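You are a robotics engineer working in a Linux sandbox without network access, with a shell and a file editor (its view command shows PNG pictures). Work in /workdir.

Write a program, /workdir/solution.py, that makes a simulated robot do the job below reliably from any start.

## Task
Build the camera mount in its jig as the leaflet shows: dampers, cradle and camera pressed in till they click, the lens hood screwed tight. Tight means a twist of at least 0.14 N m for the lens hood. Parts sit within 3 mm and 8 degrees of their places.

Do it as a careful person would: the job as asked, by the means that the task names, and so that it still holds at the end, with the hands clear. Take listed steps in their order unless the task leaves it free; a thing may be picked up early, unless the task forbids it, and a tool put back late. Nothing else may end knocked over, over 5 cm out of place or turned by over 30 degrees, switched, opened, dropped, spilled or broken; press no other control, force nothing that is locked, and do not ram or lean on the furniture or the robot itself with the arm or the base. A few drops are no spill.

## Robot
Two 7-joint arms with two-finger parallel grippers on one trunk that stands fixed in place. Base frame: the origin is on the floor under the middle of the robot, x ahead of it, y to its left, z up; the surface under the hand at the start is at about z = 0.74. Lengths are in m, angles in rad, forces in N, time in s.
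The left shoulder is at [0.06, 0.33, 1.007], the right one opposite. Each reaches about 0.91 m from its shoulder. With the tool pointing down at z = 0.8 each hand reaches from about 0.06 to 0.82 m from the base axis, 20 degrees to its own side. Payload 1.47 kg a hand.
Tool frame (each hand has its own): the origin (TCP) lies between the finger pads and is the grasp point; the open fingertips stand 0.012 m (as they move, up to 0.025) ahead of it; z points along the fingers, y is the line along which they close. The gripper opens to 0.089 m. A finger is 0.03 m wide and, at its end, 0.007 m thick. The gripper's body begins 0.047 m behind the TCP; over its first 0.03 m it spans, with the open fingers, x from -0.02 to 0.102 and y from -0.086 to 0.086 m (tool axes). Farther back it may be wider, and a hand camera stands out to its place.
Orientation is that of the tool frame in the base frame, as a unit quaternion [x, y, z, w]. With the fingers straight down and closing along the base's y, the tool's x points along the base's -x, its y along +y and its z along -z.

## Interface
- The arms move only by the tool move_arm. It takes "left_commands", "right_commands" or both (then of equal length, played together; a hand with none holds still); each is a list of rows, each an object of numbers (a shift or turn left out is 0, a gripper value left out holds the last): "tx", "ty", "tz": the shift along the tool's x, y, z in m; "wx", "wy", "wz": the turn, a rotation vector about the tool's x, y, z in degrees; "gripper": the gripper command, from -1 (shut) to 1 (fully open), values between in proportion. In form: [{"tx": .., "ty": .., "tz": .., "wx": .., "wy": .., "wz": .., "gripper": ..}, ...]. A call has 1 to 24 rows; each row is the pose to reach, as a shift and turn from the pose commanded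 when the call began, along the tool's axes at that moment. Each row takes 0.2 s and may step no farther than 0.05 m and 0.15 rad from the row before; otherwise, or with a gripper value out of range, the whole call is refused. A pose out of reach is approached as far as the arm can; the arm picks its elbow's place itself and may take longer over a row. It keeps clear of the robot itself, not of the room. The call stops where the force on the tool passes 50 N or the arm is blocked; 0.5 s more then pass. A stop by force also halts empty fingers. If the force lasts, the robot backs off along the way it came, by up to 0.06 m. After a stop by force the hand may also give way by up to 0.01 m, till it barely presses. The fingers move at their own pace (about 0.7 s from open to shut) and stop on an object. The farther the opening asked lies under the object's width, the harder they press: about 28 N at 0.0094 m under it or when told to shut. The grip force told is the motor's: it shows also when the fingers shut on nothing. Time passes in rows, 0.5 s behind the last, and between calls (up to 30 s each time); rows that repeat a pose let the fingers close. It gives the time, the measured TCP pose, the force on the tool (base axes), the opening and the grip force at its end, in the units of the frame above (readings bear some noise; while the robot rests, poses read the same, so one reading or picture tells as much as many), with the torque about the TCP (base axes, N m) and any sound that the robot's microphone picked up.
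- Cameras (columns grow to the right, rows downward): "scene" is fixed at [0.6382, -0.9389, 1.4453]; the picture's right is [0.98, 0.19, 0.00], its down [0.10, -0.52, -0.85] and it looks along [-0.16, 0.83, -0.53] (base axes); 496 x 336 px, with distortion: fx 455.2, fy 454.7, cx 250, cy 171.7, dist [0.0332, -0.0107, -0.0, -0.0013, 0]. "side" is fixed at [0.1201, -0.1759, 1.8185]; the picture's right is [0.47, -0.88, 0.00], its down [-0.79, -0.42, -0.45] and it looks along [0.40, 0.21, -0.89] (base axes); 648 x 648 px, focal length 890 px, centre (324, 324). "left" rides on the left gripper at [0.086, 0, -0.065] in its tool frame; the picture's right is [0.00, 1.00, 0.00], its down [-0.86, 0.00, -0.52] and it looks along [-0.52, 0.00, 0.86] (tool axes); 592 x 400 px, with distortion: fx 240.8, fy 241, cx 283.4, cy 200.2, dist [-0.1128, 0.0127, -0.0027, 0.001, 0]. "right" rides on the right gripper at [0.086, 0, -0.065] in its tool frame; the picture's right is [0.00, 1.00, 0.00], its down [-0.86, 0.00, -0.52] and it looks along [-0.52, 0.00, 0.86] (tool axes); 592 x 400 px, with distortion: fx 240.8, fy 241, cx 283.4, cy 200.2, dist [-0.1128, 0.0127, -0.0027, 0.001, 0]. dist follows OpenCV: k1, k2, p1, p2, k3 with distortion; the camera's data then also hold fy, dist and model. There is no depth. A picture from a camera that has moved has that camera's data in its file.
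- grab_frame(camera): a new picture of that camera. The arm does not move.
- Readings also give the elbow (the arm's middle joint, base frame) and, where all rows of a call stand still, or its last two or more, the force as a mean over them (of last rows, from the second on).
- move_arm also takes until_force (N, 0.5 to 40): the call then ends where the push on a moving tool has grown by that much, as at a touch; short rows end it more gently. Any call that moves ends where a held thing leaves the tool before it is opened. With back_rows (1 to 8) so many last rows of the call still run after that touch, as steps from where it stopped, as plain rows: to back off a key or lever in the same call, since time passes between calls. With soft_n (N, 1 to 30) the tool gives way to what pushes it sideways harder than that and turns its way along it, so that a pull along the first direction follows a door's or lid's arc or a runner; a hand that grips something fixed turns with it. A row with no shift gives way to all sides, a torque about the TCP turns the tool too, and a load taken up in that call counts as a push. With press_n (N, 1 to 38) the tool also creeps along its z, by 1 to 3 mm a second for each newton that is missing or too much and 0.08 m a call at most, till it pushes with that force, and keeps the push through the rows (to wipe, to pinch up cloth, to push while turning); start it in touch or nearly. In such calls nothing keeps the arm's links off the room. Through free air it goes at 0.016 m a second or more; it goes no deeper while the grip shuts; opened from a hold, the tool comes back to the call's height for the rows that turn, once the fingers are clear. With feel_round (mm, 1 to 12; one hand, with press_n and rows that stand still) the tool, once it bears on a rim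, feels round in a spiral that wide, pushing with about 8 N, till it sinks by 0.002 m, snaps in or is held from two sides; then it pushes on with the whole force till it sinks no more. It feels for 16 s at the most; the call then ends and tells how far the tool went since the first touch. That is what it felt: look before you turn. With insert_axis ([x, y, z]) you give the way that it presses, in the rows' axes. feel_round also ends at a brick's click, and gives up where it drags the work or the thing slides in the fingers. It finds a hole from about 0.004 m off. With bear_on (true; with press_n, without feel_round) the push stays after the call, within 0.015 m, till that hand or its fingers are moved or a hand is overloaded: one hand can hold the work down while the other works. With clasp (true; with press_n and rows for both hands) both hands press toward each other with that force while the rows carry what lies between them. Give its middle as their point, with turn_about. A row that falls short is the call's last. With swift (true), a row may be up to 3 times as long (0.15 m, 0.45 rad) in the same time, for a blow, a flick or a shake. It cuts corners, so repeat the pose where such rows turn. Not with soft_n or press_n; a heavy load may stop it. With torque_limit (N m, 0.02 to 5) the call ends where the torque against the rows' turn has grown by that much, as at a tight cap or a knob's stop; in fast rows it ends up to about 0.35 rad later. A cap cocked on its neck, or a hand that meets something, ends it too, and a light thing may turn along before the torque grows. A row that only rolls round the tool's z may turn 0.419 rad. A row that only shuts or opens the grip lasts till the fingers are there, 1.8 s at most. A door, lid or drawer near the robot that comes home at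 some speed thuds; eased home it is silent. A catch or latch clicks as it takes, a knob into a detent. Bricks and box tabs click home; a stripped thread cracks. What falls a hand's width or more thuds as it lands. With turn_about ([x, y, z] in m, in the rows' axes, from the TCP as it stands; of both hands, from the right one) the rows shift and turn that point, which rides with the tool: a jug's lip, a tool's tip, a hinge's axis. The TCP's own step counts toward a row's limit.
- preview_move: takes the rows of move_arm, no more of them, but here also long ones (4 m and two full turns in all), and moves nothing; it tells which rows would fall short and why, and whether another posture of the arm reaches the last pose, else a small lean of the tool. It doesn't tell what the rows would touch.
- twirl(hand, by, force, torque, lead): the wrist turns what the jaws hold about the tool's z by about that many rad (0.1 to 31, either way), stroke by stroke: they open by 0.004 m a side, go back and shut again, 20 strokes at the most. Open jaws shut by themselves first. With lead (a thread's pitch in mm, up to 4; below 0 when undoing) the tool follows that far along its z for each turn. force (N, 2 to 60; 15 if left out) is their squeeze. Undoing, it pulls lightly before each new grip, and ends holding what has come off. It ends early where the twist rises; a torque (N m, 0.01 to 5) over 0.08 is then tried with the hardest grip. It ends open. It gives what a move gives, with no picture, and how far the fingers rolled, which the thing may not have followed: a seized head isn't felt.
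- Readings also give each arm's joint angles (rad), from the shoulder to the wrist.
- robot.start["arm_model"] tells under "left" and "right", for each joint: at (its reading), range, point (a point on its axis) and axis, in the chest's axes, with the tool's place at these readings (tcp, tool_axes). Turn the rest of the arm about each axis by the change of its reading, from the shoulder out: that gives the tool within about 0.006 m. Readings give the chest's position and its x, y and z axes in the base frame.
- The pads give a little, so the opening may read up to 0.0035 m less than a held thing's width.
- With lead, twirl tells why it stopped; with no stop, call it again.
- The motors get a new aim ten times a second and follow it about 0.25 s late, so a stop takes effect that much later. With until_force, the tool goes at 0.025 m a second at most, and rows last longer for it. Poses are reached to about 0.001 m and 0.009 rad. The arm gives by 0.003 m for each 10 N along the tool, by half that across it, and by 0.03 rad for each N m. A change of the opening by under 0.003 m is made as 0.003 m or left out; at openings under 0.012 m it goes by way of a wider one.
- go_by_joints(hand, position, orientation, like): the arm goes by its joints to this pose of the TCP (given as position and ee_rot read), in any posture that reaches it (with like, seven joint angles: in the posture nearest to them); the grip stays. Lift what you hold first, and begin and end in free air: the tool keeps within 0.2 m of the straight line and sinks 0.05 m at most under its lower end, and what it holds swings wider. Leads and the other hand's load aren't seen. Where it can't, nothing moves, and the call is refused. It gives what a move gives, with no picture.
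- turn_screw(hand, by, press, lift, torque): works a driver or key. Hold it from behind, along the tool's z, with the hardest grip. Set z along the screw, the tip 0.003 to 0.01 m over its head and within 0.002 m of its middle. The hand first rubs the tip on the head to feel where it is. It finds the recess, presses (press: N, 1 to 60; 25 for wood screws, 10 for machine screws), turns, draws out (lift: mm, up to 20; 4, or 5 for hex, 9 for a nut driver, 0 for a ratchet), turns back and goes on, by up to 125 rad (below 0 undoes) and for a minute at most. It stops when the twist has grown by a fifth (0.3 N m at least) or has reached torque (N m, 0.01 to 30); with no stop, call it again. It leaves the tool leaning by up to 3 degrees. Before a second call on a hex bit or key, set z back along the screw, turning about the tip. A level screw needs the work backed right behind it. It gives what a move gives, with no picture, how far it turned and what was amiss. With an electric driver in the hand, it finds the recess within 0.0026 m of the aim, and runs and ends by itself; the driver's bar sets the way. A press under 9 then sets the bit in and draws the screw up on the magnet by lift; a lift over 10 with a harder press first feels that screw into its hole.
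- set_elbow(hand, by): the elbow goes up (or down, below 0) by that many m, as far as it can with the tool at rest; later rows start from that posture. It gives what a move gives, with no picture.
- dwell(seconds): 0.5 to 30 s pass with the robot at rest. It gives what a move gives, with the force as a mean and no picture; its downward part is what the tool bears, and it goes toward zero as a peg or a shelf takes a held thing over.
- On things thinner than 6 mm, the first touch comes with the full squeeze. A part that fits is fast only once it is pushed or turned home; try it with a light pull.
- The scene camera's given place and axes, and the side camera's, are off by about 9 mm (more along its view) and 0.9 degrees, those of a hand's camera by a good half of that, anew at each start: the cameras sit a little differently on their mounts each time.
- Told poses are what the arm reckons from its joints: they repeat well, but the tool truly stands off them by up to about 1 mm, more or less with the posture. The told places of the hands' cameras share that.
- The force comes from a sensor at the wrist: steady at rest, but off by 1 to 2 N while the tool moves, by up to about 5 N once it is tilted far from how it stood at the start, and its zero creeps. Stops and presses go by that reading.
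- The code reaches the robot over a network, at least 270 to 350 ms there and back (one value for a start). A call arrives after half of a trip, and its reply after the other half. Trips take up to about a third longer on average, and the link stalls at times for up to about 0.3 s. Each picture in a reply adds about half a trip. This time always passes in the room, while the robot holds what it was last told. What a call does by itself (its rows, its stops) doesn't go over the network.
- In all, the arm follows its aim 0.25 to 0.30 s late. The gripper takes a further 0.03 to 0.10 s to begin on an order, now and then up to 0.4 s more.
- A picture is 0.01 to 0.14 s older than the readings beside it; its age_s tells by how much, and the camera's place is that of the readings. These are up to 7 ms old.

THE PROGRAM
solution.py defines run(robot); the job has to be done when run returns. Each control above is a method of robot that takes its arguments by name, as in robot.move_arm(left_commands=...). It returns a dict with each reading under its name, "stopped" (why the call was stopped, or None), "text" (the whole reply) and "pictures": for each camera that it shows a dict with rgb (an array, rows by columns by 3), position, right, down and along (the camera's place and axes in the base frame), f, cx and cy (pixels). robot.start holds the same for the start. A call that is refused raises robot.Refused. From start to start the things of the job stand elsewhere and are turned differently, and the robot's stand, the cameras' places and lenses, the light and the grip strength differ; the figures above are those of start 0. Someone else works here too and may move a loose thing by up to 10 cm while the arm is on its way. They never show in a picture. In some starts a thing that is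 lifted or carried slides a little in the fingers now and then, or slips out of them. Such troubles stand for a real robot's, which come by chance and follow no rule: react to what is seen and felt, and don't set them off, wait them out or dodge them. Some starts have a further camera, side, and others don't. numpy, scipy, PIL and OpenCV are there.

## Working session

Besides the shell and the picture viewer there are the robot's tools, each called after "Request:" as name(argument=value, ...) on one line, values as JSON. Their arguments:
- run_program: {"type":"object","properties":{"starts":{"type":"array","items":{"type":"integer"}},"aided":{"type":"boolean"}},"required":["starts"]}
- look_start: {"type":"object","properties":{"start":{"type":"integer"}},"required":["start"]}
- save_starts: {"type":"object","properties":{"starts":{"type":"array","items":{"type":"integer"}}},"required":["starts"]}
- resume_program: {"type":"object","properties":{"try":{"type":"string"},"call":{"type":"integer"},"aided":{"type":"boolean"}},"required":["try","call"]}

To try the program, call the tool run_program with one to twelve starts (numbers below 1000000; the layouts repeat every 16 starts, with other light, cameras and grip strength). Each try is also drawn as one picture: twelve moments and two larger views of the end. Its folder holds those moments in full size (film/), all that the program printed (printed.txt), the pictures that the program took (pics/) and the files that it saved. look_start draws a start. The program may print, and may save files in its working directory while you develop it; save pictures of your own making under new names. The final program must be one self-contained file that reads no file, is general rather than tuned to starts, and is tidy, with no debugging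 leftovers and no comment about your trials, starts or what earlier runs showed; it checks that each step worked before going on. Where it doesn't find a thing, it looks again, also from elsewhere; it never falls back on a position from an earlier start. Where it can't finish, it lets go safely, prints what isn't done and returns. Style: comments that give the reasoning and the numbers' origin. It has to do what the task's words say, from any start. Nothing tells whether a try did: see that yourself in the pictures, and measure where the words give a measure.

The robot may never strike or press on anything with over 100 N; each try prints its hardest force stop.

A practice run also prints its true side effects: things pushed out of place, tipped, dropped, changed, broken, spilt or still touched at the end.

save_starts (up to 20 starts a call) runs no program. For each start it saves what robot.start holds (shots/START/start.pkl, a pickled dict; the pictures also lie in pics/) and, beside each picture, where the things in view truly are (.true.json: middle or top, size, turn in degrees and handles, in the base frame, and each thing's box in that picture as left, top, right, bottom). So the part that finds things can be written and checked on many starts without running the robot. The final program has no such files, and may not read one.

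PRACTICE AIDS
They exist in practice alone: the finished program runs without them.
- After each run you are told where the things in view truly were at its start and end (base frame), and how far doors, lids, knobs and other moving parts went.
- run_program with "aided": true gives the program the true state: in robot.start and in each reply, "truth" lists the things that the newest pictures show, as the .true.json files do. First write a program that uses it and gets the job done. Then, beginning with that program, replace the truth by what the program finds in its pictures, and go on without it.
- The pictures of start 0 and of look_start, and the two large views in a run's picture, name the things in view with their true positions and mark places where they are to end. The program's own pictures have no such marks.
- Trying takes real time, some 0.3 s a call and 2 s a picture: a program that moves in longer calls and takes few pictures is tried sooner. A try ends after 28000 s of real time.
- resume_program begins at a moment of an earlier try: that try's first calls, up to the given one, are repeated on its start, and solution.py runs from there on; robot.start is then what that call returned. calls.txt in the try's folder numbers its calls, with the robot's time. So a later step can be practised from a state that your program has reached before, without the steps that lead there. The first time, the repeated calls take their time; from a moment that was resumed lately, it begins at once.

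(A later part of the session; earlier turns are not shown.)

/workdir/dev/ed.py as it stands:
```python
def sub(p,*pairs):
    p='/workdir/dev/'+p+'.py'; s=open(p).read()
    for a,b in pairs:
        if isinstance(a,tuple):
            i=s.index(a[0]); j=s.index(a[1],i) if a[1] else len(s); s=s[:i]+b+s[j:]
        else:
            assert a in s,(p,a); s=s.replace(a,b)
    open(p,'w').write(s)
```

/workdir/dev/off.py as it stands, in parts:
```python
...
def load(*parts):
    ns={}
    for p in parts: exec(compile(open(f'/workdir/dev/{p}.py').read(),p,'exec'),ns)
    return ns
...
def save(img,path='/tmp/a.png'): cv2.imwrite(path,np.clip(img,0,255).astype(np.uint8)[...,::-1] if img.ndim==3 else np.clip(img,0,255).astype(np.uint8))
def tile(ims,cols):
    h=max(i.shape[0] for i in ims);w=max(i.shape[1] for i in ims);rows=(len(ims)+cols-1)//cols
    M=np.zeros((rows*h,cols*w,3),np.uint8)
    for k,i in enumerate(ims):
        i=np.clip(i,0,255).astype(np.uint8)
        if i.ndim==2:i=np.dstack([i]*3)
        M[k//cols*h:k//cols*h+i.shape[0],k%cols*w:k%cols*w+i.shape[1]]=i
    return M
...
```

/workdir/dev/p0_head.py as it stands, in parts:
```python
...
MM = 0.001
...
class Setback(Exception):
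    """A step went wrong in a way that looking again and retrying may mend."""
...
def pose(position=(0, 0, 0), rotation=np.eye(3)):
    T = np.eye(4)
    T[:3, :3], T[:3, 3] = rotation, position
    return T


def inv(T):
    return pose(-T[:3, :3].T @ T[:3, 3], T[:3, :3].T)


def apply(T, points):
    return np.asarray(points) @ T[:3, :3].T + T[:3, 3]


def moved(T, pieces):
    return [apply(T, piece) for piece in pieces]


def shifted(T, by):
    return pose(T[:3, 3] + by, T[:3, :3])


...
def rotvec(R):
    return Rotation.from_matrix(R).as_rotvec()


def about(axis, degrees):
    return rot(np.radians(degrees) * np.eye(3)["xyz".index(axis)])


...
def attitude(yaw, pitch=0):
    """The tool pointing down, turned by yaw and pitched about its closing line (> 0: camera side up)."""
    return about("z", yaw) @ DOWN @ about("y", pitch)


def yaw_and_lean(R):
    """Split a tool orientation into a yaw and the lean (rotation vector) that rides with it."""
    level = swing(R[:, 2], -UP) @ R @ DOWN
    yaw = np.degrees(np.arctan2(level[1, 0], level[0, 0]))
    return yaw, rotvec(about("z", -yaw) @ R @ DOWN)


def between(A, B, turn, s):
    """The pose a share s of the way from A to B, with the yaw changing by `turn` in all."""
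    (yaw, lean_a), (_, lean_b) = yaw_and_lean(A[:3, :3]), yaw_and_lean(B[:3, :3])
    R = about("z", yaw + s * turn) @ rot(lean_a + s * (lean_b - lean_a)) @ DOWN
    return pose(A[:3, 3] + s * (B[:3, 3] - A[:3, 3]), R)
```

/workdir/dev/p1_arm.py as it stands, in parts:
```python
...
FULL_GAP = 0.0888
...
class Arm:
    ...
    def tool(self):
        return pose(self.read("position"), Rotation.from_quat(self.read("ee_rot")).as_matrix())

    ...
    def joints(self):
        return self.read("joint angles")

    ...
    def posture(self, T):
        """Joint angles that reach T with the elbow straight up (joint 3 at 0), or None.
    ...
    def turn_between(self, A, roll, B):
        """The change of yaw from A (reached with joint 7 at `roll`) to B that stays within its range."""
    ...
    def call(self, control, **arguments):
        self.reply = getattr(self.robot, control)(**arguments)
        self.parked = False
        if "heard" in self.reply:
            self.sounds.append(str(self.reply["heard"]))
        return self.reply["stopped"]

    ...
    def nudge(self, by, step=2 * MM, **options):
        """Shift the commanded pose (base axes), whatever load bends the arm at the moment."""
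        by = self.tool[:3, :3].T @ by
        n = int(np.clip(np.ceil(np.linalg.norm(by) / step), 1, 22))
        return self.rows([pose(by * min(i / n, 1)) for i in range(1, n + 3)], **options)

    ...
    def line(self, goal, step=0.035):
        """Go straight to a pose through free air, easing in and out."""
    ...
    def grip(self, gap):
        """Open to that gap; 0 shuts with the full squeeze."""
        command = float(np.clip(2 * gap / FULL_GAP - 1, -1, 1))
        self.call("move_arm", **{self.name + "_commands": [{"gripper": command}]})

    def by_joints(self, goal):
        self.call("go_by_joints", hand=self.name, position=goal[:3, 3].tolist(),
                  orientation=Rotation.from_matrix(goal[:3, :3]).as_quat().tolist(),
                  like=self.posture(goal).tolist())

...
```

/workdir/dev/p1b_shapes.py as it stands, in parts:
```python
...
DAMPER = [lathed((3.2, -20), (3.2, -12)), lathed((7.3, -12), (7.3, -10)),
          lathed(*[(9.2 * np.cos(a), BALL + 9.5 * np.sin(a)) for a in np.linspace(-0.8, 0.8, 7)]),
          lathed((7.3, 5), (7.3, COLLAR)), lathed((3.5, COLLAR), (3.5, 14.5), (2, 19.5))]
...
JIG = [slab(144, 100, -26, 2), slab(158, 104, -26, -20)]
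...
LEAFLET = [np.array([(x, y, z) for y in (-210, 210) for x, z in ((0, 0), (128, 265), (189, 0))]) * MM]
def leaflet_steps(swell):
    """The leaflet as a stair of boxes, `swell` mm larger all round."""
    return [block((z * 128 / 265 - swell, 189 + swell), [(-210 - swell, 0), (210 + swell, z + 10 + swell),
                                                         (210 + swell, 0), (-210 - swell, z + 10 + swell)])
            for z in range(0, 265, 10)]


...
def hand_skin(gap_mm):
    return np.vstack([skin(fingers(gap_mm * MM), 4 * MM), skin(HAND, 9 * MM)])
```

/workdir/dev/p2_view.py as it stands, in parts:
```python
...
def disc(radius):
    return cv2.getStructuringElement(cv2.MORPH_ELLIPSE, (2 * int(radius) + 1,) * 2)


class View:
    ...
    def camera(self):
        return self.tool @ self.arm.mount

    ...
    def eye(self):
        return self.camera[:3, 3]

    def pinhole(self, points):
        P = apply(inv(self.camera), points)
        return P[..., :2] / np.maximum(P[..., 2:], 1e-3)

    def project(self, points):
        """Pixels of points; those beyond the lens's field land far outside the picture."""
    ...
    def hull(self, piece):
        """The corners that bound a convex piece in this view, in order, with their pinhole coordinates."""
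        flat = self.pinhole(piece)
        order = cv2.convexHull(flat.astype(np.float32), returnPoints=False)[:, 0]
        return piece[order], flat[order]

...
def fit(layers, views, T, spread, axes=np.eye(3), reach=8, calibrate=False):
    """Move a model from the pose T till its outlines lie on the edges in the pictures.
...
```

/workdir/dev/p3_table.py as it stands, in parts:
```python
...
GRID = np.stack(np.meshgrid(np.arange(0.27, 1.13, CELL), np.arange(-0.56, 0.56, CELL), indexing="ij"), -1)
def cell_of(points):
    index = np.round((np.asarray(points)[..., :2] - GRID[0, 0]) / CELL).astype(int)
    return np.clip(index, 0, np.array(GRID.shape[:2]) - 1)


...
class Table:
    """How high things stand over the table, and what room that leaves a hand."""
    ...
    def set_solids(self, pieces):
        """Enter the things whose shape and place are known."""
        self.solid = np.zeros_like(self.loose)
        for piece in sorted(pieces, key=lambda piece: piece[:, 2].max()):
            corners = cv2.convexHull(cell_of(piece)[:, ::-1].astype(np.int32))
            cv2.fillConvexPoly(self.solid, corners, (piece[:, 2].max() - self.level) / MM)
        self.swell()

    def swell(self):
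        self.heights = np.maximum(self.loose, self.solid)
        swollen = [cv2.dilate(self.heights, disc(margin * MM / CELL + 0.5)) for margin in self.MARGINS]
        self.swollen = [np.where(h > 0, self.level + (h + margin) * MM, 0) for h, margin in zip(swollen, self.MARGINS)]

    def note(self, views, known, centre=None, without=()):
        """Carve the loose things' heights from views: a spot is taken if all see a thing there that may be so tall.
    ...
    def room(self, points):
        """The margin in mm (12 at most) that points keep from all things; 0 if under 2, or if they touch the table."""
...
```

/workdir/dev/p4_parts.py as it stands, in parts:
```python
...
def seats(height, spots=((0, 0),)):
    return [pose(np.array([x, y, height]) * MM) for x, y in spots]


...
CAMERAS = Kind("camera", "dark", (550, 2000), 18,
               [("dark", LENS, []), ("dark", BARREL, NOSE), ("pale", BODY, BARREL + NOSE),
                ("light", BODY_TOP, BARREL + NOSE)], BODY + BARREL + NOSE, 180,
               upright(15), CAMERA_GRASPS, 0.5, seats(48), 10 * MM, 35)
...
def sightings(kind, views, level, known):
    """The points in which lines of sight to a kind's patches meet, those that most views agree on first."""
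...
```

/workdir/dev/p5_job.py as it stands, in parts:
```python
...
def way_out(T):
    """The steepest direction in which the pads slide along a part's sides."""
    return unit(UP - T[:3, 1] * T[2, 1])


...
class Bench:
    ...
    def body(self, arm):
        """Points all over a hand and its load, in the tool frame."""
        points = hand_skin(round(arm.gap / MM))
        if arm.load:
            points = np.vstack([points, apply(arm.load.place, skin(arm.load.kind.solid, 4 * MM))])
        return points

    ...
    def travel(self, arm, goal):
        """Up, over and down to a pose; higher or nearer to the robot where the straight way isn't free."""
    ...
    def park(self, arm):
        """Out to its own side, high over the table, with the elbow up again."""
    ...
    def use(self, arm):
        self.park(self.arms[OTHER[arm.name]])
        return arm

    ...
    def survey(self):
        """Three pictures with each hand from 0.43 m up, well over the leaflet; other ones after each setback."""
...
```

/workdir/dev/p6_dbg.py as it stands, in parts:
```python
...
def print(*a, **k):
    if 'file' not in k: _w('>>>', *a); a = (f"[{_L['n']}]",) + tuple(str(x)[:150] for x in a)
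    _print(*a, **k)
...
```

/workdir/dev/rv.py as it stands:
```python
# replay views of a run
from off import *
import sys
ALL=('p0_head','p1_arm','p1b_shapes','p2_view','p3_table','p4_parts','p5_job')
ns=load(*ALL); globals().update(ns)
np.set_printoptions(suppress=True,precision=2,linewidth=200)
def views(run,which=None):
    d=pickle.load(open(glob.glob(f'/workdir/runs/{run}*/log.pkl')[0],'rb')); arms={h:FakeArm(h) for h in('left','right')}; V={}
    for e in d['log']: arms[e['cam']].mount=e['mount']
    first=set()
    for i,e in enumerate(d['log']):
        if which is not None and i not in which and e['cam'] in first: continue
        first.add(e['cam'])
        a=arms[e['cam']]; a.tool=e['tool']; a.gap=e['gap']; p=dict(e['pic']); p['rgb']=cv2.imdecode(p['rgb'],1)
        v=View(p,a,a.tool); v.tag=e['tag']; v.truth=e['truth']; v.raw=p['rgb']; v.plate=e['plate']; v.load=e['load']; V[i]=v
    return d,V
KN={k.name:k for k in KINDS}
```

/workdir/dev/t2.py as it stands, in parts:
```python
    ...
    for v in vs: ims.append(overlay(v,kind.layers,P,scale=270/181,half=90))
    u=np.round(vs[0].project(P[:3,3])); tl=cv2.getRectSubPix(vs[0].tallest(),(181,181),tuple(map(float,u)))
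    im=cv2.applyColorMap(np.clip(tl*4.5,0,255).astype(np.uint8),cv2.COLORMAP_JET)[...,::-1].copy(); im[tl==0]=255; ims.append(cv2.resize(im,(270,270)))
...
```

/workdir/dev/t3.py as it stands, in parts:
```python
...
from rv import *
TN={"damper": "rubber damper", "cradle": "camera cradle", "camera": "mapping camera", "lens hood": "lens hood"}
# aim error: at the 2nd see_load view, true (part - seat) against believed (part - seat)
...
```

View /tmp/a.png

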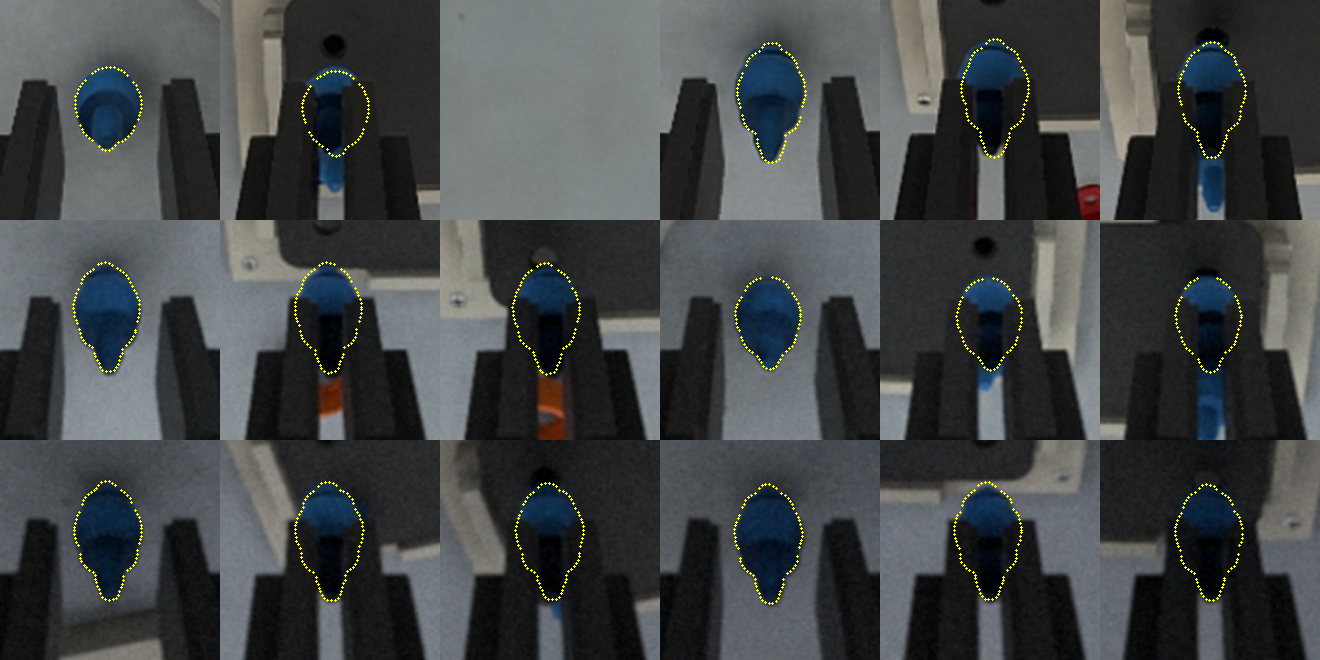

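```bash
cd /workdir/dev; cat > t5.py <<'E'
from rv import *
import sys
from multiprocessing import Pool
def one(f):
    run=f.split('/')[-2]
    L=pickle.load(open(f,'rb'))['log']
    idx=[i for i,e in enumerate(L) if e['tag'].startswith('see_load') and e['load'][0]=='damper' and L[i-1]['tag'].startswith('sight') and 'find' in L[i-3]['tag']]
    d,V=views(run+'/',[j for i in idx for j in range(i-4,i+2) if j<len(L)]); out=[]
    for v in V.values():
        b=v.maps['blue']; v.maps['sq']=np.sqrt(b+0.03); v.maps['sat']=np.tanh(b*1.8)
    for i in idx:
        v=V[i-1]; P0=v.tool@V[i].load[1]
        t=min([t for t in v.truth if t['name']=='rubber damper'],key=lambda t:np.linalg.norm(t['centre']-P0[:3,3])); c=np.array(t['centre'])
        Y=about('z',yaw_and_lean(v.tool[:3,:3])[0])@np.diag([-1,1,1.]); row=[]
        for layers in ([("blue",DAMPER,[])],[("blue",DAMPER[1:],DAMPER[:1])],[("blue",DAMPER[2:],DAMPER[:2])],[("sq",DAMPER,[])],[("sat",DAMPER,[])],[("sat",DAMPER[1:],DAMPER[:1])]):
            P=pose(np.r_[c[:2],d['level']+.02])
            Pf,s0=fit(layers,[V[i-4],V[i-3]],P,(3,3,3,.01,.01,3),reach=4)
            P1,s1=fit(layers,[V[i-4],V[i-3]],P,(3,3,.3,.01,.01,3),reach=4)
            P2,s2=fit(layers,[V[i-1]],P1,(1,1,.3,.01,.01,1),reach=5)
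            t2=min([t for t in V[i].truth if t['name']=='rubber damper'],key=lambda t:np.linalg.norm(t['centre']-(V[i].tool@V[i].load[1])[:3,3]))
            P3,s3=fit(layers,[V[i]],pose(t2['centre']),(.01,.5,3,.01,.01,.01),V[i].tool[:3,:3],4)
            row.append(np.r_[Y.T@(Pf[:3,3]-c)*1e3,Y.T@(P2[:3,3]-c)*1e3,(P3[2,3]-t2['centre'][2])*1e3,s0,s2,s3])
        out.append(row)
    return out
if __name__=='__main__':
    with Pool(8) as p: R=np.array(sum(p.map(one,glob.glob('/workdir/runs/019_start*/log.pkl')),[]))
    print(R.shape); print(R.mean(0)); print(R.std(0)); print(R[...,-3:].min(0))
E
nproc; time python3 t5.py
```

```text
2multiprocessing.pool.RemoteTraceback: 
"""
Traceback (most recent call last):
  File "/workdir/dev/t5.py", line 8, in one
    d,V=views(run+'/',[j for i in idx for j in range(i-4,i+2) if j<len(L)]); out=[]
        ~~~~~^^^^^^^^^^^^^^^^^^^^^^^^^^^^^^^^^^^^^^^^^^^^^^^^^^^^^^^^^^^^^^
  File "/workdir/dev/rv.py", line 8, in views
    d=pickle.load(open(glob.glob(f'/workdir/runs/{run}*/log.pkl')[0],'rb')); arms={h:FakeArm(h) for h in('left','right')}; V={}
                       ~~~~~~~~~~~~~~~~~~~~~~~~~~~~~~~~~~~~~~~~~~^^^
IndexError: list index out of range
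"""

The above exception was the direct cause of the following exception:

Traceback (most recent call last):
  File "/workdir/dev/t5.py", line 26, in <module>
    with Pool(8) as p: R=np.array(sum(p.map(one,glob.glob('/workdir/runs/019_start*/log.pkl')),[]))
                                      ~~~~~^^^^^^^^^^^^^^^^^^^^^^^^^^^^^^^^^^^^^^^^^^^^^^^^^^^
IndexError: list index out of range

real	0m0.914s
user	0m0.916s
sys	0m0.388s
```

```bash
cd /workdir/dev; sed -i "s|glob.glob(f'/workdir/runs/{run}\*/log.pkl')\[0\]|f'/workdir/runs/{run}/log.pkl'|" rv.py; sed -i 's/Pool(8)/Pool(2)/' t5.py; time python3 t5.py
```

```text
(23, 6, 10)
[[0.07 0.31 1.71 0.71 0.11 1.23 0.49 1.   0.97 0.8 ]
 [0.07 0.31 1.7  0.76 0.11 1.24 0.31 1.   1.   0.66]
 [0.08 0.33 1.64 0.48 0.11 1.02 0.   1.   0.99 0.  ]
 [0.07 0.31 1.67 0.86 0.1  1.35 0.21 1.   0.96 0.89]
 [0.05 0.31 1.72 0.89 0.1  1.33 0.22 1.   0.95 0.89]
 [0.05 0.31 1.73 0.96 0.1  1.35 0.17 1.   1.   0.75]]
[[0.51 0.66 0.29 0.68 0.72 0.21 0.85 0.   0.02 0.27]
 [0.51 0.66 0.28 0.68 0.71 0.21 0.75 0.   0.01 0.41]
 [0.5  0.66 0.28 0.71 0.72 0.19 0.   0.   0.02 0.  ]
 [0.51 0.66 0.31 0.69 0.72 0.23 0.85 0.   0.02 0.22]
 [0.51 0.65 0.28 0.7  0.72 0.22 0.88 0.   0.02 0.21]
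 [0.51 0.65 0.29 0.69 0.72 0.22 0.67 0.   0.01 0.41]]
[[1.   0.92 0.  ]
 [1.   0.97 0.  ]
 [1.   0.94 0.  ]
 [1.   0.9  0.  ]
 [1.   0.92 0.  ]
 [1.   0.95 0.  ]]
real	0m19.177s
user	0m33.582s
sys	0m0.870s
```

```bash
cd /workdir; grep -h "screw" runs/019_start{1,3,5,8}/trace.txt | grep -v "view\|travel\|close_in" | cut -c14-220 | head -40; python3 - <<'E'
import pickle,glob,numpy as np
P=[]
for f in glob.glob('/workdir/shots/*/start.pkl'):
    s=pickle.load(open(f,'rb')); P.append(np.r_[s['left_position'],s['right_position'],s['left_ee_rot'],s['right_ee_rot']])
P=np.array(P); np.set_printoptions(precision=3,suppress=True); print(P.min(0),P.max(0),sep='\n')
E
grep -h "twirl" -A2 runs/019_start1/calls.txt | cut -c1-300 | head
```

```text
    . l screw p[579.8  90.7 864. ] F[-0.1 -0.6 -0.1] Tz0.01 g60.8 q3 0.88 q7 -3.04 {'fingers rolled': 18.5, 'strokes': 7} 
    . l screw p[579.9  90.9 864.3] F[ 0.  -0.2 -0.1] Tz0.0 g60.8 q3 0.35 q7 -0.39 {'fingers rolled': 0.192, 'strokes': 2} STOP the twist at the wrist rose to the torque asked for
    . l grip<seize<screw p[579.9  90.9 864.4] F[ 0.  -0.2 -0.1] Tz0.0 g40.7 q3 0.35 q7 -0.39  
    . l screw p[579.9  91.  864.4] F[-0.1 -0.3 -0.2] Tz0.04 g40.7 q3 0.36 q7 -0.41  
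    . l screw p[579.9  91.  864.4] F[ 0.  -0.5 -0.2] Tz0.04 g40.7 q3 0.36 q7 -0.41  
    . l screw p[579.9  91.  864.4] F[-0.1 -0.4 -0.1] Tz0.07 g40.7 q3 0.36 q7 -0.42  
    . l screw p[579.9  91.  864.4] F[-0.1 -0.6 -0.2] Tz0.25 g40.7 q3 0.36 q7 -0.43  
    . l screw p[579.9  91.  864.4] F[-0.  -0.4 -0. ] Tz-0.03 g40.7 q3 0.36 q7 -0.41  
    . l grip<let_go<screw p[579.9  91.  864.4] F[-0.  -0.4 -0.1] Tz0.0 g54.7 q3 0.36 q7 -0.41  
    . r screw p[ 579.5 -109.7  863.8] F[ 0.1  0.1 -0.1] Tz-0.02 g60.8 q3 1.65 q7 2.64 {'fingers rolled': 17.802, 'strokes': 7} 
    . r screw p[ 579.6 -109.7  863.7] F[ 0.2  0.2 -0.1] Tz-0.02 g60.8 q3 1.99 q7 -0.43 {'fingers rolled': 0.716, 'strokes': 2} STOP the twist at the wrist rose to the torque asked for
    . r grip<seize<screw p[ 579.6 -109.7  863.8] F[ 0.2  0.1 -0. ] Tz-0.02 g40.9 q3 1.99 q7 -0.43  
    . r screw p[ 579.6 -109.7  863.8] F[0.1 0.1 0. ] Tz0.03 g40.9 q3 1.99 q7 -0.42  
    . r screw p[ 579.6 -109.7  863.8] F[ 0.1  0.2 -0. ] Tz0.01 g40.9 q3 1.99 q7 -0.41  
    . r screw p[ 579.6 -109.7  863.8] F[0.1 0.2 0. ] Tz0.02 g40.9 q3 1.99 q7 -0.40  
    . r screw p[ 579.6 -109.7  863.8] F[ 0.2  0.1 -0.1] Tz0.12 g40.9 q3 1.99 q7 -0.40  
    . r screw p[ 579.6 -109.7  863.8] F[ 0.2  0.1 -0.1] Tz0.23 g40.9 q3 1.98 q7 -0.39  
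    . r screw p[ 579.6 -109.7  863.8] F[ 0.3  0.3 -0.1] Tz-0.06 g40.9 q3 1.99 q7 -0.40  
    . r grip<let_go<screw p[ 579.6 -109.7  863.8] F[ 0.3  0.2 -0.1] Tz-0.02 g54.7 q3 1.99 q7 -0.40  
    . r screw p[629.8 -60.2 862.9] F[ 0.  -0.1  0.1] Tz0.01 g60.5 q3 1.81 q7 1.47 {'fingers rolled': 18.169, 'strokes': 8} STOP the twist at the wrist rose to the torque asked for
    . r grip<seize<screw p[629.9 -60.2 863. ] F[ 0.1 -0.3  0.4] Tz0.02 g40.8 q3 1.81 q7 1.47  
    . r screw p[629.8 -60.2 863. ] F[ 0.1 -0.2  0.3] Tz0.04 g40.8 q3 1.81 q7 1.48  
    . r screw p[629.8 -60.2 863. ] F[ 0.  -0.5  0.3] Tz0.05 g40.8 q3 1.81 q7 1.49  
    . r screw p[629.9 -60.3 863. ] F[ 0.3 -0.6  0.3] Tz0.21 g40.8 q3 1.81 q7 1.49  
    . r screw p[629.9 -60.4 863. ] F[ 0.  -0.2  0. ] Tz-0.03 g40.8 q3 1.81 q7 1.48  
    . r grip<let_go<screw p[629.9 -60.3 863.2] F[ 0.1 -0.2  0. ] Tz0.02 g54.4 q3 1.81 q7 1.48  
    . r screw p[ 629.9 -109.5  864.2] F[-0.2 -0.9 -0. ] Tz-0.02 g60.8 q3 1.78 q7 1.61 {'fingers rolled': 17.977, 'strokes': 8} STOP the twist at the wrist rose to the torque asked for
    . r grip<seize<screw p[ 630.3 -109.6  864.4] F[ 0.1 -1.1 -0. ] Tz-0.02 g40.8 q3 1.78 q7 1.62  
    . r screw p[ 630.2 -109.6  864.4] F[-0.5 -1.2 -0.1] Tz0.03 g40.8 q3 1.78 q7 1.62  
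    . r screw p[ 630.2 -109.6  864.4] F[-0.1 -1.3  0.2] Tz0.02 g40.8 q3 1.78 q7 1.63  
    . r screw p[ 630.4 -109.6  864.4] F[ 0.5 -1.  -0.2] Tz0.07 g40.8 q3 1.78 q7 1.64  
    . r screw p[ 630.2 -109.5  864.5] F[ 1.2 -1.6 -0.2] Tz0.23 g40.8 q3 1.78 q7 1.65  
    . r screw p[ 630.2 -109.4  864.4] F[ 0.1 -1.   0.1] Tz-0.06 g40.8 q3 1.78 q7 1.64  
    . r grip<let_go<screw p[ 630.2 -109.4  864.4] F[-0.1 -1.2 -0.1] Tz-0.02 g54.8 q3 1.78 q7 1.64  
[ 0.302  0.095  0.999  0.334 -0.66   0.994 -0.004  1.    -0.001 -0.001
 -0.002  1.    -0.001 -0.001]
[ 0.489  0.663  1.104  0.492 -0.069  1.104  0.002  1.     0.002  0.001
  0.001  1.     0.001  0.001]
302 584.6 s twirl
303 605.6 s twirl
304 607.6 s move_arm
305 609.0 s move_arm
```

```bash
cd /workdir; ls runs/019_start3/film; cat runs/019_start3/printed.txt | tail -5
```

```text
00_0s.png
01_28s.png
02_63s.png
03_105s.png
04_133s.png
05_166s.png
06_211s.png
07_265s.png
08_332s.png
09_435s.png
10_537s.png
11_687s.png
[199] Setback: no hand can get at the cradle
[204] Setback: no hand can get at the cradle
[333] Done.
[333] sim 686 s, cpu 44 s, 84 views
```

View /workdir/runs/019_start3/film.png

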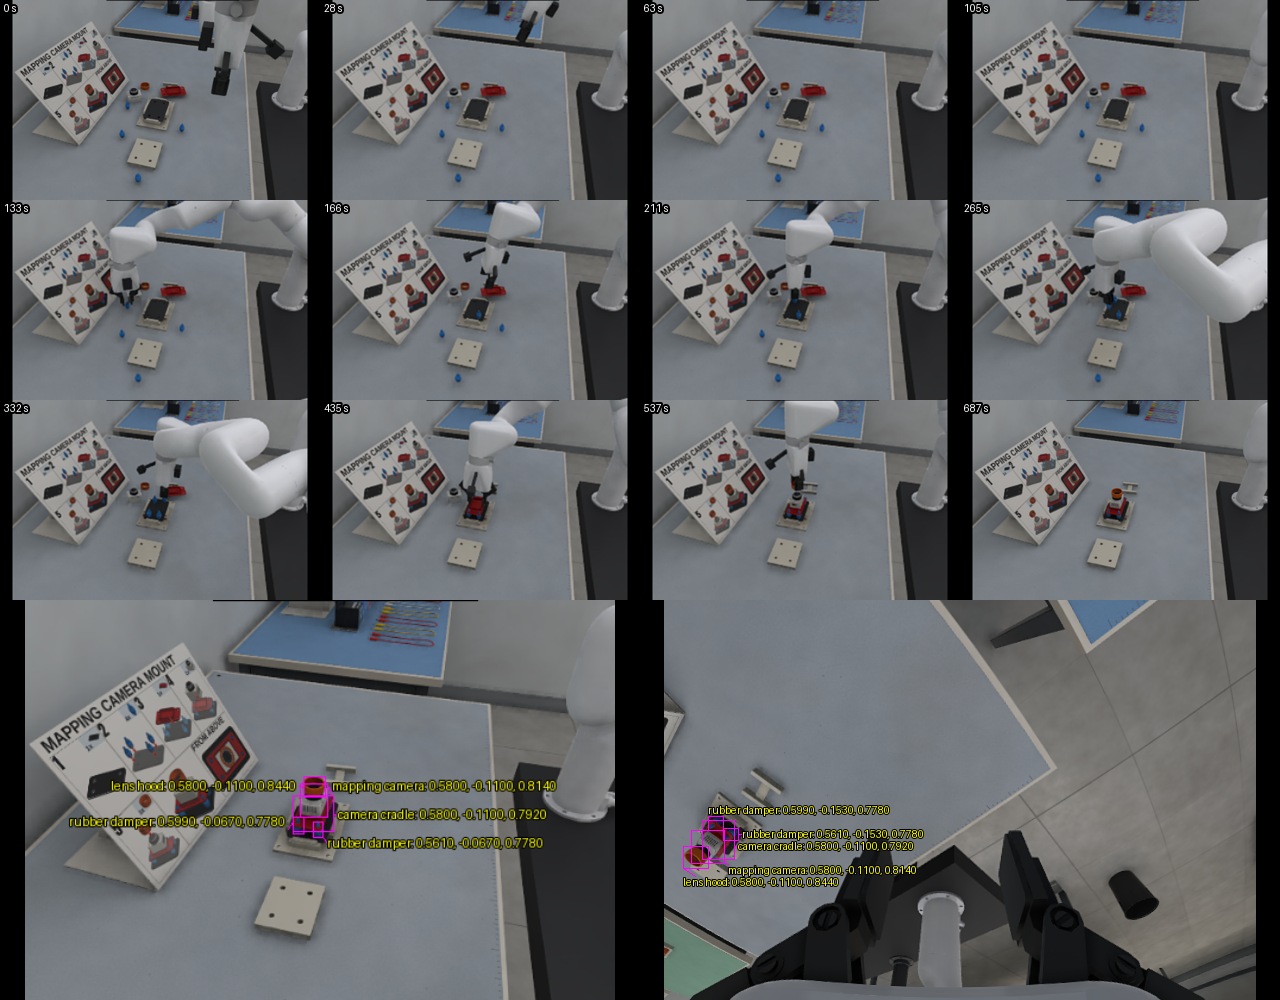

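```bash
cd /workdir/dev; cp -r /workdir/dev /workdir/dev_019; cat > e1.py <<'E'
from ed import sub
sub('p1_arm',
(('    def line(self, goal, step=0.035):','    def settle'),'''    def line(self, goal, step=0.035):
        """Go straight to a pose through free air, easing in and out.

        An arm that starts out bent by a load misses by that bend, so it may take a second go.
        """
        for _ in range(2):
            start = origin = self.tool
            turn = self.turn_between(start, self.joints[6], goal)
            lean = np.linalg.norm(yaw_and_lean(goal[:3, :3])[1] - yaw_and_lean(start[:3, :3])[1])
            # Rows may step 0.05 m and 0.15 rad; a call holds 24 rows and here stays under half a turn.
            n = 1 + int(max(np.linalg.norm(goal[:3, 3] - start[:3, 3]) / step, (abs(np.radians(turn)) + lean) / 0.14))
            shares = np.cumsum(np.r_[0.5, np.ones(n - 1), 0.5]) / n
            for part in np.array_split(shares, len(shares) // 21 + 1):
                path = [between(start, goal, turn, s) for s in part]
                self.unhindered(self.rows([inv(origin) @ T for T in path]))
                origin = path[-1]
            if near(self.tool, goal, 6 * MM, 3.5):
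                return
        raise Setback(f"the {self.name} arm fell short of its goal")

'''),
('''            miss = inv(self.tool) @ goal
            if np.linalg.norm(miss[:3, 3]) > 0.7 * MM or np.linalg.norm(rotvec(miss[:3, :3])) > 0.01:
''','''            if not near(self.tool, goal, 0.7 * MM, 0.6):
'''),
('''        if stopped and "as was asked" not in stopped:
            raise Setback(f"the {self.name} arm was {stopped}")
''','''        self.unhindered(stopped, "as was asked")
'''),
('''    def rows(self, steps''','''    def unhindered(self, stopped, expected=None):
        if stopped and not (expected and expected in stopped):
            raise Setback(f"the {self.name} arm was stopped ({stopped})")

    def rows(self, steps'''),
('''        self.call("go_by_joints", hand=self.name, position=goal[:3, 3].tolist(),
                  orientation=Rotation.from_matrix(goal[:3, :3]).as_quat().tolist(),
                  like=self.posture(goal).tolist())
''','''        self.unhindered(self.call("go_by_joints", hand=self.name, position=goal[:3, 3].tolist(),
                                  orientation=Rotation.from_matrix(goal[:3, :3]).as_quat().tolist(),
                                  like=self.posture(goal).tolist()))
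'''))
sub('p0_head',('''def wrap(degrees''','''def near(A, B, distance, degrees):
    miss = inv(A) @ B
    return np.linalg.norm(miss[:3, 3]) < distance and np.linalg.norm(rotvec(miss[:3, :3])) < np.radians(degrees)


def wrap(degrees'''))
sub('p2_view',
(('    def hull(self, piece):','    def covers'),'''    def hulls(self, pieces):
        """For each convex piece, the corners that bound it in this view, in order, and their pinhole coordinates.

        What lies behind the camera, or less than 20 mm before it, is cut off.
        """
        for piece in pieces:
            depth = apply(inv(self.camera), piece)[:, 2:] - 0.02
            front = depth[:, 0] > 0
            if front.any():
                a, b = piece[front][:, None], depth[front][:, None]
                piece = np.vstack([piece[front], *(a + (piece[~front] - a) * b / (b - depth[~front]))])
                flat = self.pinhole(piece)
                order = cv2.convexHull(flat.astype(np.float32), returnPoints=False)[:, 0]
                yield piece[order], flat[order]

'''),
('''        for piece in pieces:
            corners = self.hull(piece)[1]
''','''        for _, corners in self.hulls(pieces):
'''),
('''        for piece in pieces:
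            corners = self.hull(piece)[0]
''','''        for corners, _ in self.hulls(pieces):
'''),
('''        points, tangents = [], []
        for i, piece in enumerate(pieces):
            corners, flat = self.hull(piece)
''','''        points, tangents = [np.empty((0, 3))], [np.empty((0, 3))]
        for i, (corners, flat) in enumerate(self.hulls(pieces)):
'''),
('''                piece = np.vstack([piece[front], *(a + (piece[~front] - a) * b / (b - depth[~front]))])
''','''                cuts = a + (piece[~front] - a) * b / (b - depth[~front])
                piece = np.vstack([piece[front], cuts.reshape(-1, 3)])
'''),
(('    def tallest(self):','    def outline'),'''    def pixel(self, level):
        """The size in mm of a pixel on that level."""
        return (self.eye[2] - level) / self.focal[0] / MM

    def tallest(self, level):
        """For each pixel, how tall (mm) a thing of its colour can be.

        Those are the fixtures, the hood, a damper or the cradle, and the camera.  The blur drops
        thin fringes of mixed colour and narrow shadows, which would pass for the camera's grey and black.
        """
        warmth, light, tall = self.maps["warmth"], self.maps["light"], np.zeros(self.size[::-1], np.float32)
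        grey = ((warmth > 0.045) & (warmth < 0.125)) | ((light < 0.4) & (np.abs(warmth) < 0.35))
        for height, blur, mask in ((14, 1, warmth > 0.06), (19, 0.3, self.maps["orange"] > 0.3),
                                   (41, 0.3, (self.maps["red"] > 0.3) | (self.maps["blue"] > 0.35)),
                                   (53, 3.5 / self.pixel(level), grey)):
            tall[cv2.GaussianBlur(mask.astype(np.float32), (0, 0), blur) > 0.6] = height
        return tall

'''))
sub('p3_table',
(('    def note(self','    def room'),'''    def note(self, views, known, centre=None, without=()):
        """Carve the loose things' heights from views: a spot is taken if all see a thing there that may be so tall.

        One view can only clear a spot, and where the `known` solids hide it from all, it stays
        as it was.  `without` is the part to be picked; what it stands on ends under it.
        """
        window = np.s_[:, :] if centre is None else tuple(np.s_[max(i - 90, 0):i + 90] for i in cell_of(centre))
        unseen = [view.mask(known, 3) for view in views]
        images = [np.where(view.mask(without, 4), 99, view.tallest(self.level)) for view in views]
        old, new = self.loose[window], 0
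        for height in (3, 13, 18, 26, 33, 40, 46, 52):
            tall = charts(views, images, unseen, self.level + height * MM, GRID[window])
            taken = ((tall.min(0) >= height) & (tall.min(0) < 99)).filled(True)
            new = np.where(taken & ((tall.count(0) > 1) | (old > height)), height + 1, new)
        self.loose[window] = ndimage.grey_opening(new, size=(2, 2))
        if without:
            corners = np.vstack(without)
            under = cv2.dilate(paint(np.zeros_like(self.loose), corners, 1), disc(1)) > 0
            self.loose[under] = np.minimum(self.loose[under], max(0, (corners[:, 2].min() - self.level) // MM))
        self.swell()

'''),
('''            corners = cv2.convexHull(cell_of(piece)[:, ::-1].astype(np.int32))
            cv2.fillConvexPoly(self.solid, corners, (piece[:, 2].max() - self.level) / MM)
''','''            paint(self.solid, piece, (piece[:, 2].max() - self.level) / MM)
'''),
('''def charts(''','''def paint(chart, piece, value):
    return cv2.fillConvexPoly(chart, cv2.convexHull(cell_of(piece)[:, ::-1].astype(np.int32)), value)


def charts('''))
sub('p4_parts',
('''    pixel = (view.eye[2] - level - 30 * MM) / view.focal[0] / MM
    if kind is CAMERAS:                 # bridge the bright ring round the lens; drop holes and the plate's rim
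''','''    if kind is CAMERAS:                 # bridge the bright ring round the lens; drop holes and the plate's rim
        mask[np.abs(view.maps["warmth"]) > 0.35] = 0
        pixel = view.pixel(level + 30 * MM)
'''),
('''takes the push (its shaded underside makes it seem 0.8 mm higher than it is).  A lying one is held
# by the ball, 9.5 mm off the pads' middle so that the stem stands free for the other hand; where
# that leaves no room, anyhow, to lay it in the open first.''','''takes the push.  A lying one is held by the ball, 9.5 mm off the pads' middle so that the stem
# stands free for the other hand; where that leaves no room, anyhow, to lay it in the open first.'''),
('COLLAR + 1.2 +','COLLAR + 2 +'),('seats(12.8,','seats(12,'),
('(3, 3, 0.3 if abs(gap) < 3 * MM else 3, 0.01, 0.01, 3)','(3, 3, 0.01 if abs(gap) < 3 * MM else 3, 0.01, 0.01, 3)'))
sub('p5_job',
('''        needed = max(2, min(self.table.room(apply(T, body)) for T in (stops[0], stops[-1])))
        roll = arm.joints[6]
        for A, B in zip(stops, stops[1:]):
            q, turn''','''        needed = max(2, min(self.table.room(apply(T, body)) for T in (stops[0], stops[-1])))
        roll = arm.joints[6]
        for A, B in zip(stops, stops[1:]):
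            if np.allclose(A, B):
                continue
            q, turn'''),
(('    def park(self','    def use'),'''    def park(self, arm):
        """Out to its own side, high over the table, with the elbow up again."""
        if not arm.parked:
            goal = pose((0.42, arm.side * 0.66, 1.08), attitude(180 + arm.side * 40))
            # By its joints the tool may stray 0.2 m, so first it has to be well off the leaflet and the table.
            if arm.tool[2, 3] < self.table.level + 0.2 or arm.tool[0, 3] > 0.55:
                self.travel(arm, goal)
            arm.by_joints(goal)
            arm.parked = True

'''),
('''        points = apply(T, self.body(arm))
        sight''','''        points = apply(T, np.vstack([self.body(arm), hand_skin(round(FULL_GAP / MM))]))
        sight'''),
('''            self.travel(self.use(arm), T)
            views''','''            self.travel(self.use(arm), T)
            if arm.gap < 0.08:
                arm.grip(FULL_GAP)                      # open fingers hide the least
            views'''),
('''                    if arm.gap < 0.08:
                        self.travel(self.use(arm), poses[0])
                        arm.grip(FULL_GAP)              # open fingers hide the least
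''',''),
('''            self.use(arm).grip(FULL_GAP)
''',''),
(('        points = sightings(kind, views, self.table.level, moved','    def take_stock'),'''        floor = np.where(self.table.solid > 0, self.table.solid + 2.5, 12 if kind is CAMERAS else -6) * MM
        return [point for point in sightings(kind, views, self.table.level, moved(self.leaflet, LEAFLET))
                if (GRID[0, 0] < point[:2]).all() and (point[:2] < GRID[-1, -1]).all()
                and point[2] > self.table.level + floor[tuple(cell_of(point))]]

'''),
('''        views = self.survey()
        leaflet, match''','''        for arm in self.arms.values():
            self.park(arm)
        views = self.survey()
        leaflet, match'''),
('(spread, spread, 0.3, 0.01, 0.01, spread)','(spread, spread, 0.01, 0.01, 0.01, spread)'),
(('        # Over the dark assembly','        load.place = inv(view.tool)'),'''        # Over the dark assembly the camera's body is told by its lightness.  Little of a held part
        # shows, so each guess of how far it slid down and swung between the pads is tried by itself.
        layers = [("light" if name == "pale" else name, *rest) for name, *rest in load.kind.layers]
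        P, share = None, 0
        for swung, slid in itertools.product((0, 6, -6, 14, -14), (0, 3, 6, 10)):
            guess = shifted(view.tool @ pose(rotation=about("y", swung)) @ load.place, -way_out(view.tool) * slid * MM)
            spread = (0.4, 0.3, 0.8, 0.1, 0.7, 0.1) if P is None else (0.8, 0.3, 2, 0.1, 3, 0.1)
            tried = fit(layers, [view], guess, spread, view.tool[:3, :3], 4)
            if P is None or tried[1] > share + 0.1:
                P, share = tried
            if share > 0.9 * load.kind.sure:
                break
        if share < 0.6 * load.kind.sure:
            raise Setback(f"the {load.kind.name} is not seen in the fingers")
'''),
('''            if arm.nudge(step):
                raise Setback(f"the {arm.name} arm was {arm.reply['stopped']}")
''','''            arm.unhindered(arm.nudge(step))
'''),
)
E
python3 e1.py; sed -i 's/vs\[0\].tallest()/vs[0].tallest(t.level)/' t2.py; python3 t2.py
```

```text
[52, 53] [ 543.54 -256.46  762.05]
[60, 61] [ 566.03 -139.92  761.52]
[54, 55] [ 392.98 -169.21  747.07]
[65, 66] [ 703.36 -359.68  766.3 ]
```

View /tmp/a.png

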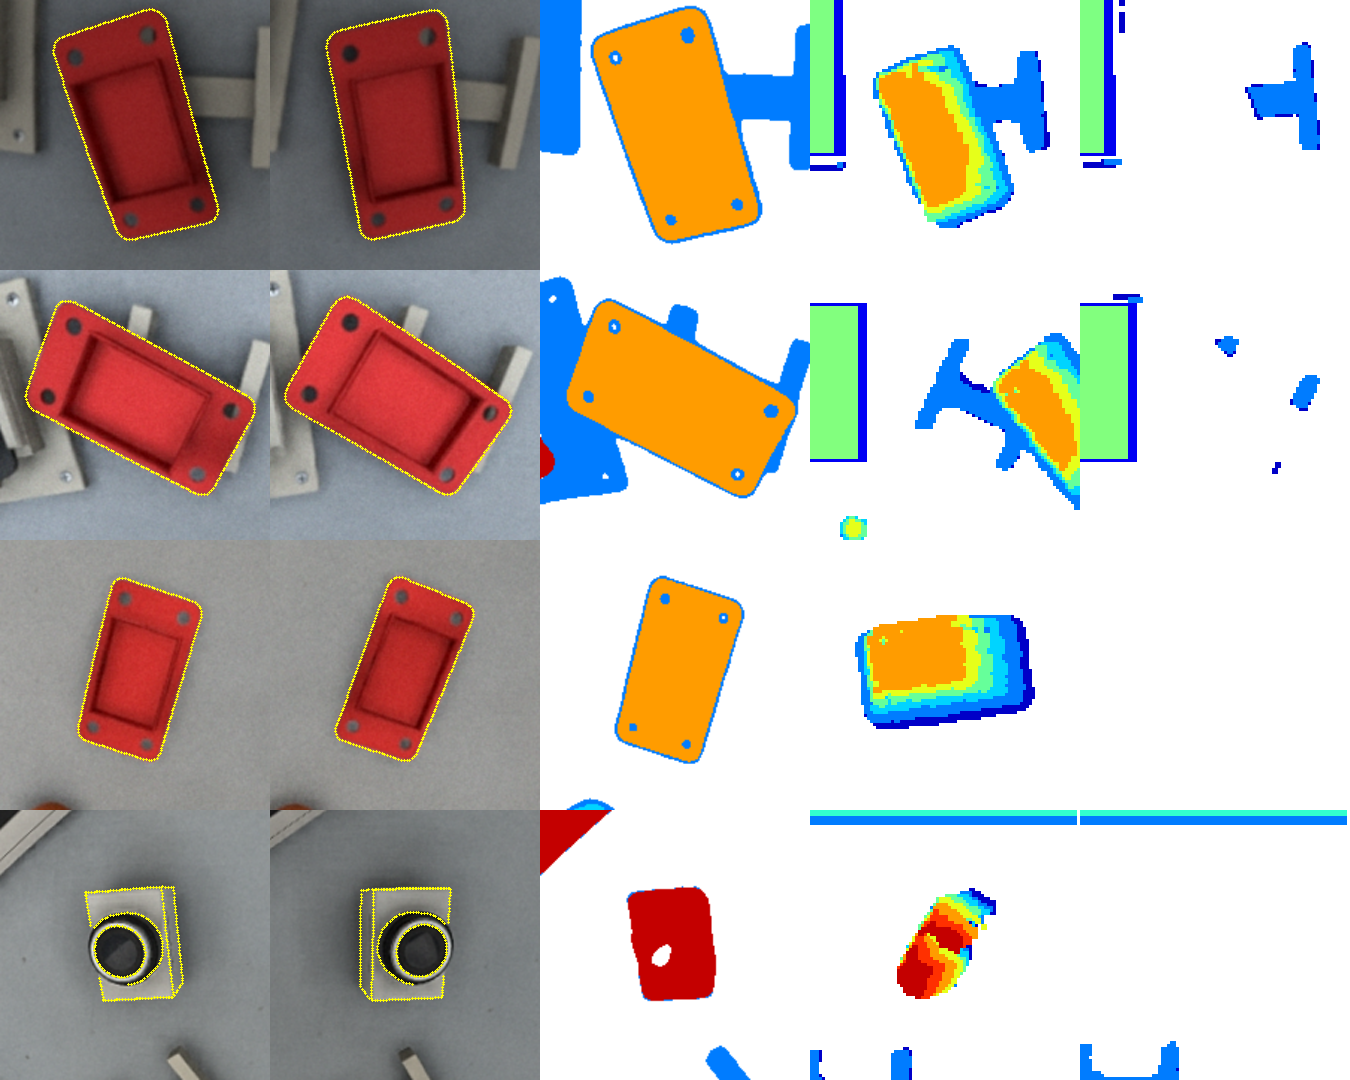

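```bash
cd /workdir/dev; cat > t6.py <<'E'
from rv import *
from t2 import hmap
ims=[]
for run in ('019_start8','019_start3','019_start10','019_start12','019_start4','019_start1'):
    d,V=views(run,list(range(6)))
    t=Table(); t.level=d['level']; known=moved(d['leaflet'],LEAFLET)+moved(d['plate'],JIG); t.set_solids(moved(d['leaflet'],leaflet_steps(4))+moved(d['plate'],JIG))
    t.note([V[i] for i in range(6)],known)
    w=t.heights[::-1,::-1]; im=cv2.applyColorMap(np.clip(w*4.5,0,255).astype(np.uint8),cv2.COLORMAP_JET)[...,::-1].copy(); im[w==0]=255
    ims.append(cv2.resize(im,None,fx=.8,fy=.8,interpolation=cv2.INTER_NEAREST)); print(d['leaflet'][:3,3], t.solid[tuple(cell_of([0.79,-0.36]))])
save(tile(ims,3))
E
python3 t6.py
```

```text
[ 0.79 -0.23  0.74] 24.0054
[ 0.78 -0.09  0.74] 0.0
[0.79 0.05 0.74] 0.0
[ 0.8  -0.03  0.74] 0.0
[0.83 0.1  0.74] 0.0
[0.78 0.19 0.74] 0.0
```

View /tmp/a.png

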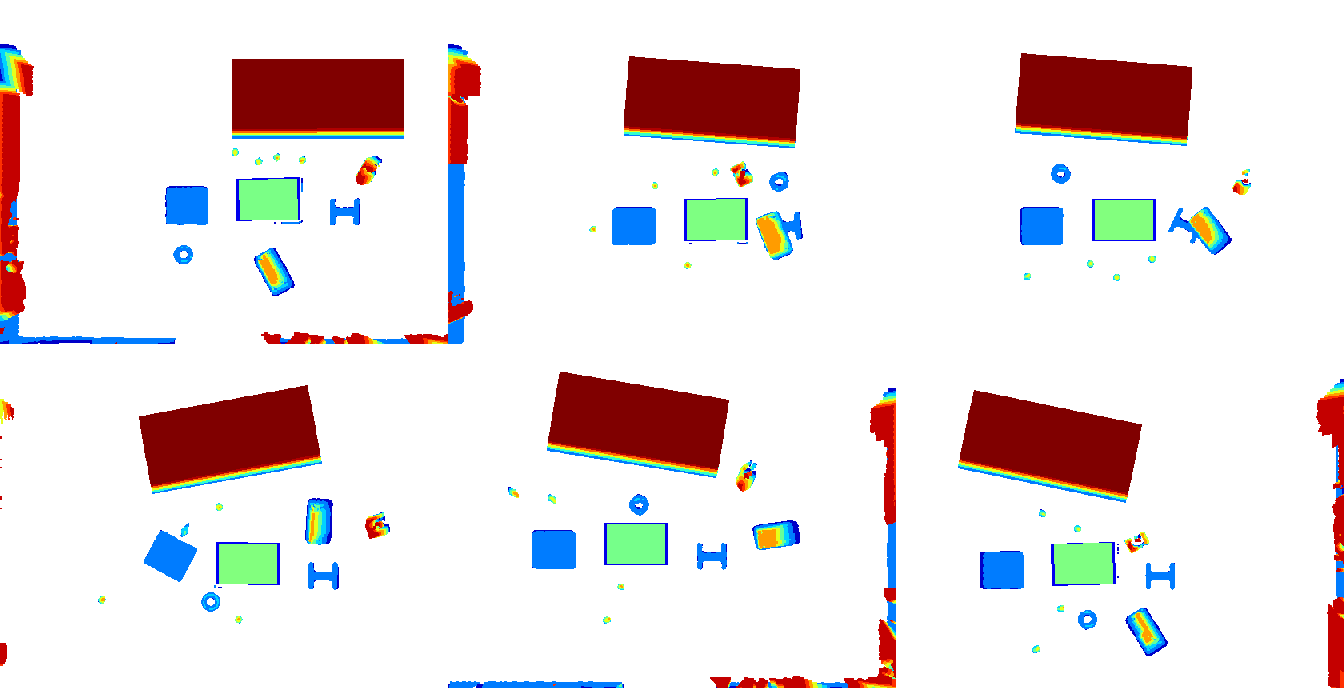

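```bash
cd /workdir/dev; cat > t7.py <<'E'
from rv import *
ims=[]
for run in ('019_start10','019_start1','019_start3'):
    d,V=views(run,list(range(6)))
    c=[np.array(t['centre']) for i in range(6) for t in V[i].truth if t['name']=='mapping camera'][0]
    rows=[[],[],[]]
    for i in range(6):
        v=V[i]; u=tuple(map(float,np.round(v.project(c)))); cut=lambda m:cv2.resize(cv2.getRectSubPix(m,(70,70),u),(105,105),interpolation=cv2.INTER_NEAREST)
        tl=cut(v.tallest(d['level'])); im=cv2.applyColorMap(np.clip(tl*4.5,0,255).astype(np.uint8),cv2.COLORMAP_JET)[...,::-1].copy(); im[tl==0]=255
        w=cut(v.maps['warmth'].astype(np.float32)); l=cut(v.maps['light'].astype(np.float32))
        rows[0]+=[cut(v.raw),im]; rows[1]+=[np.clip(w*1500+60,0,255),np.clip(l*170,0,255)]
    ims+=rows[0]+rows[1]
save(tile(ims,12))
E
python3 t7.py
```

```text
(no output)
```

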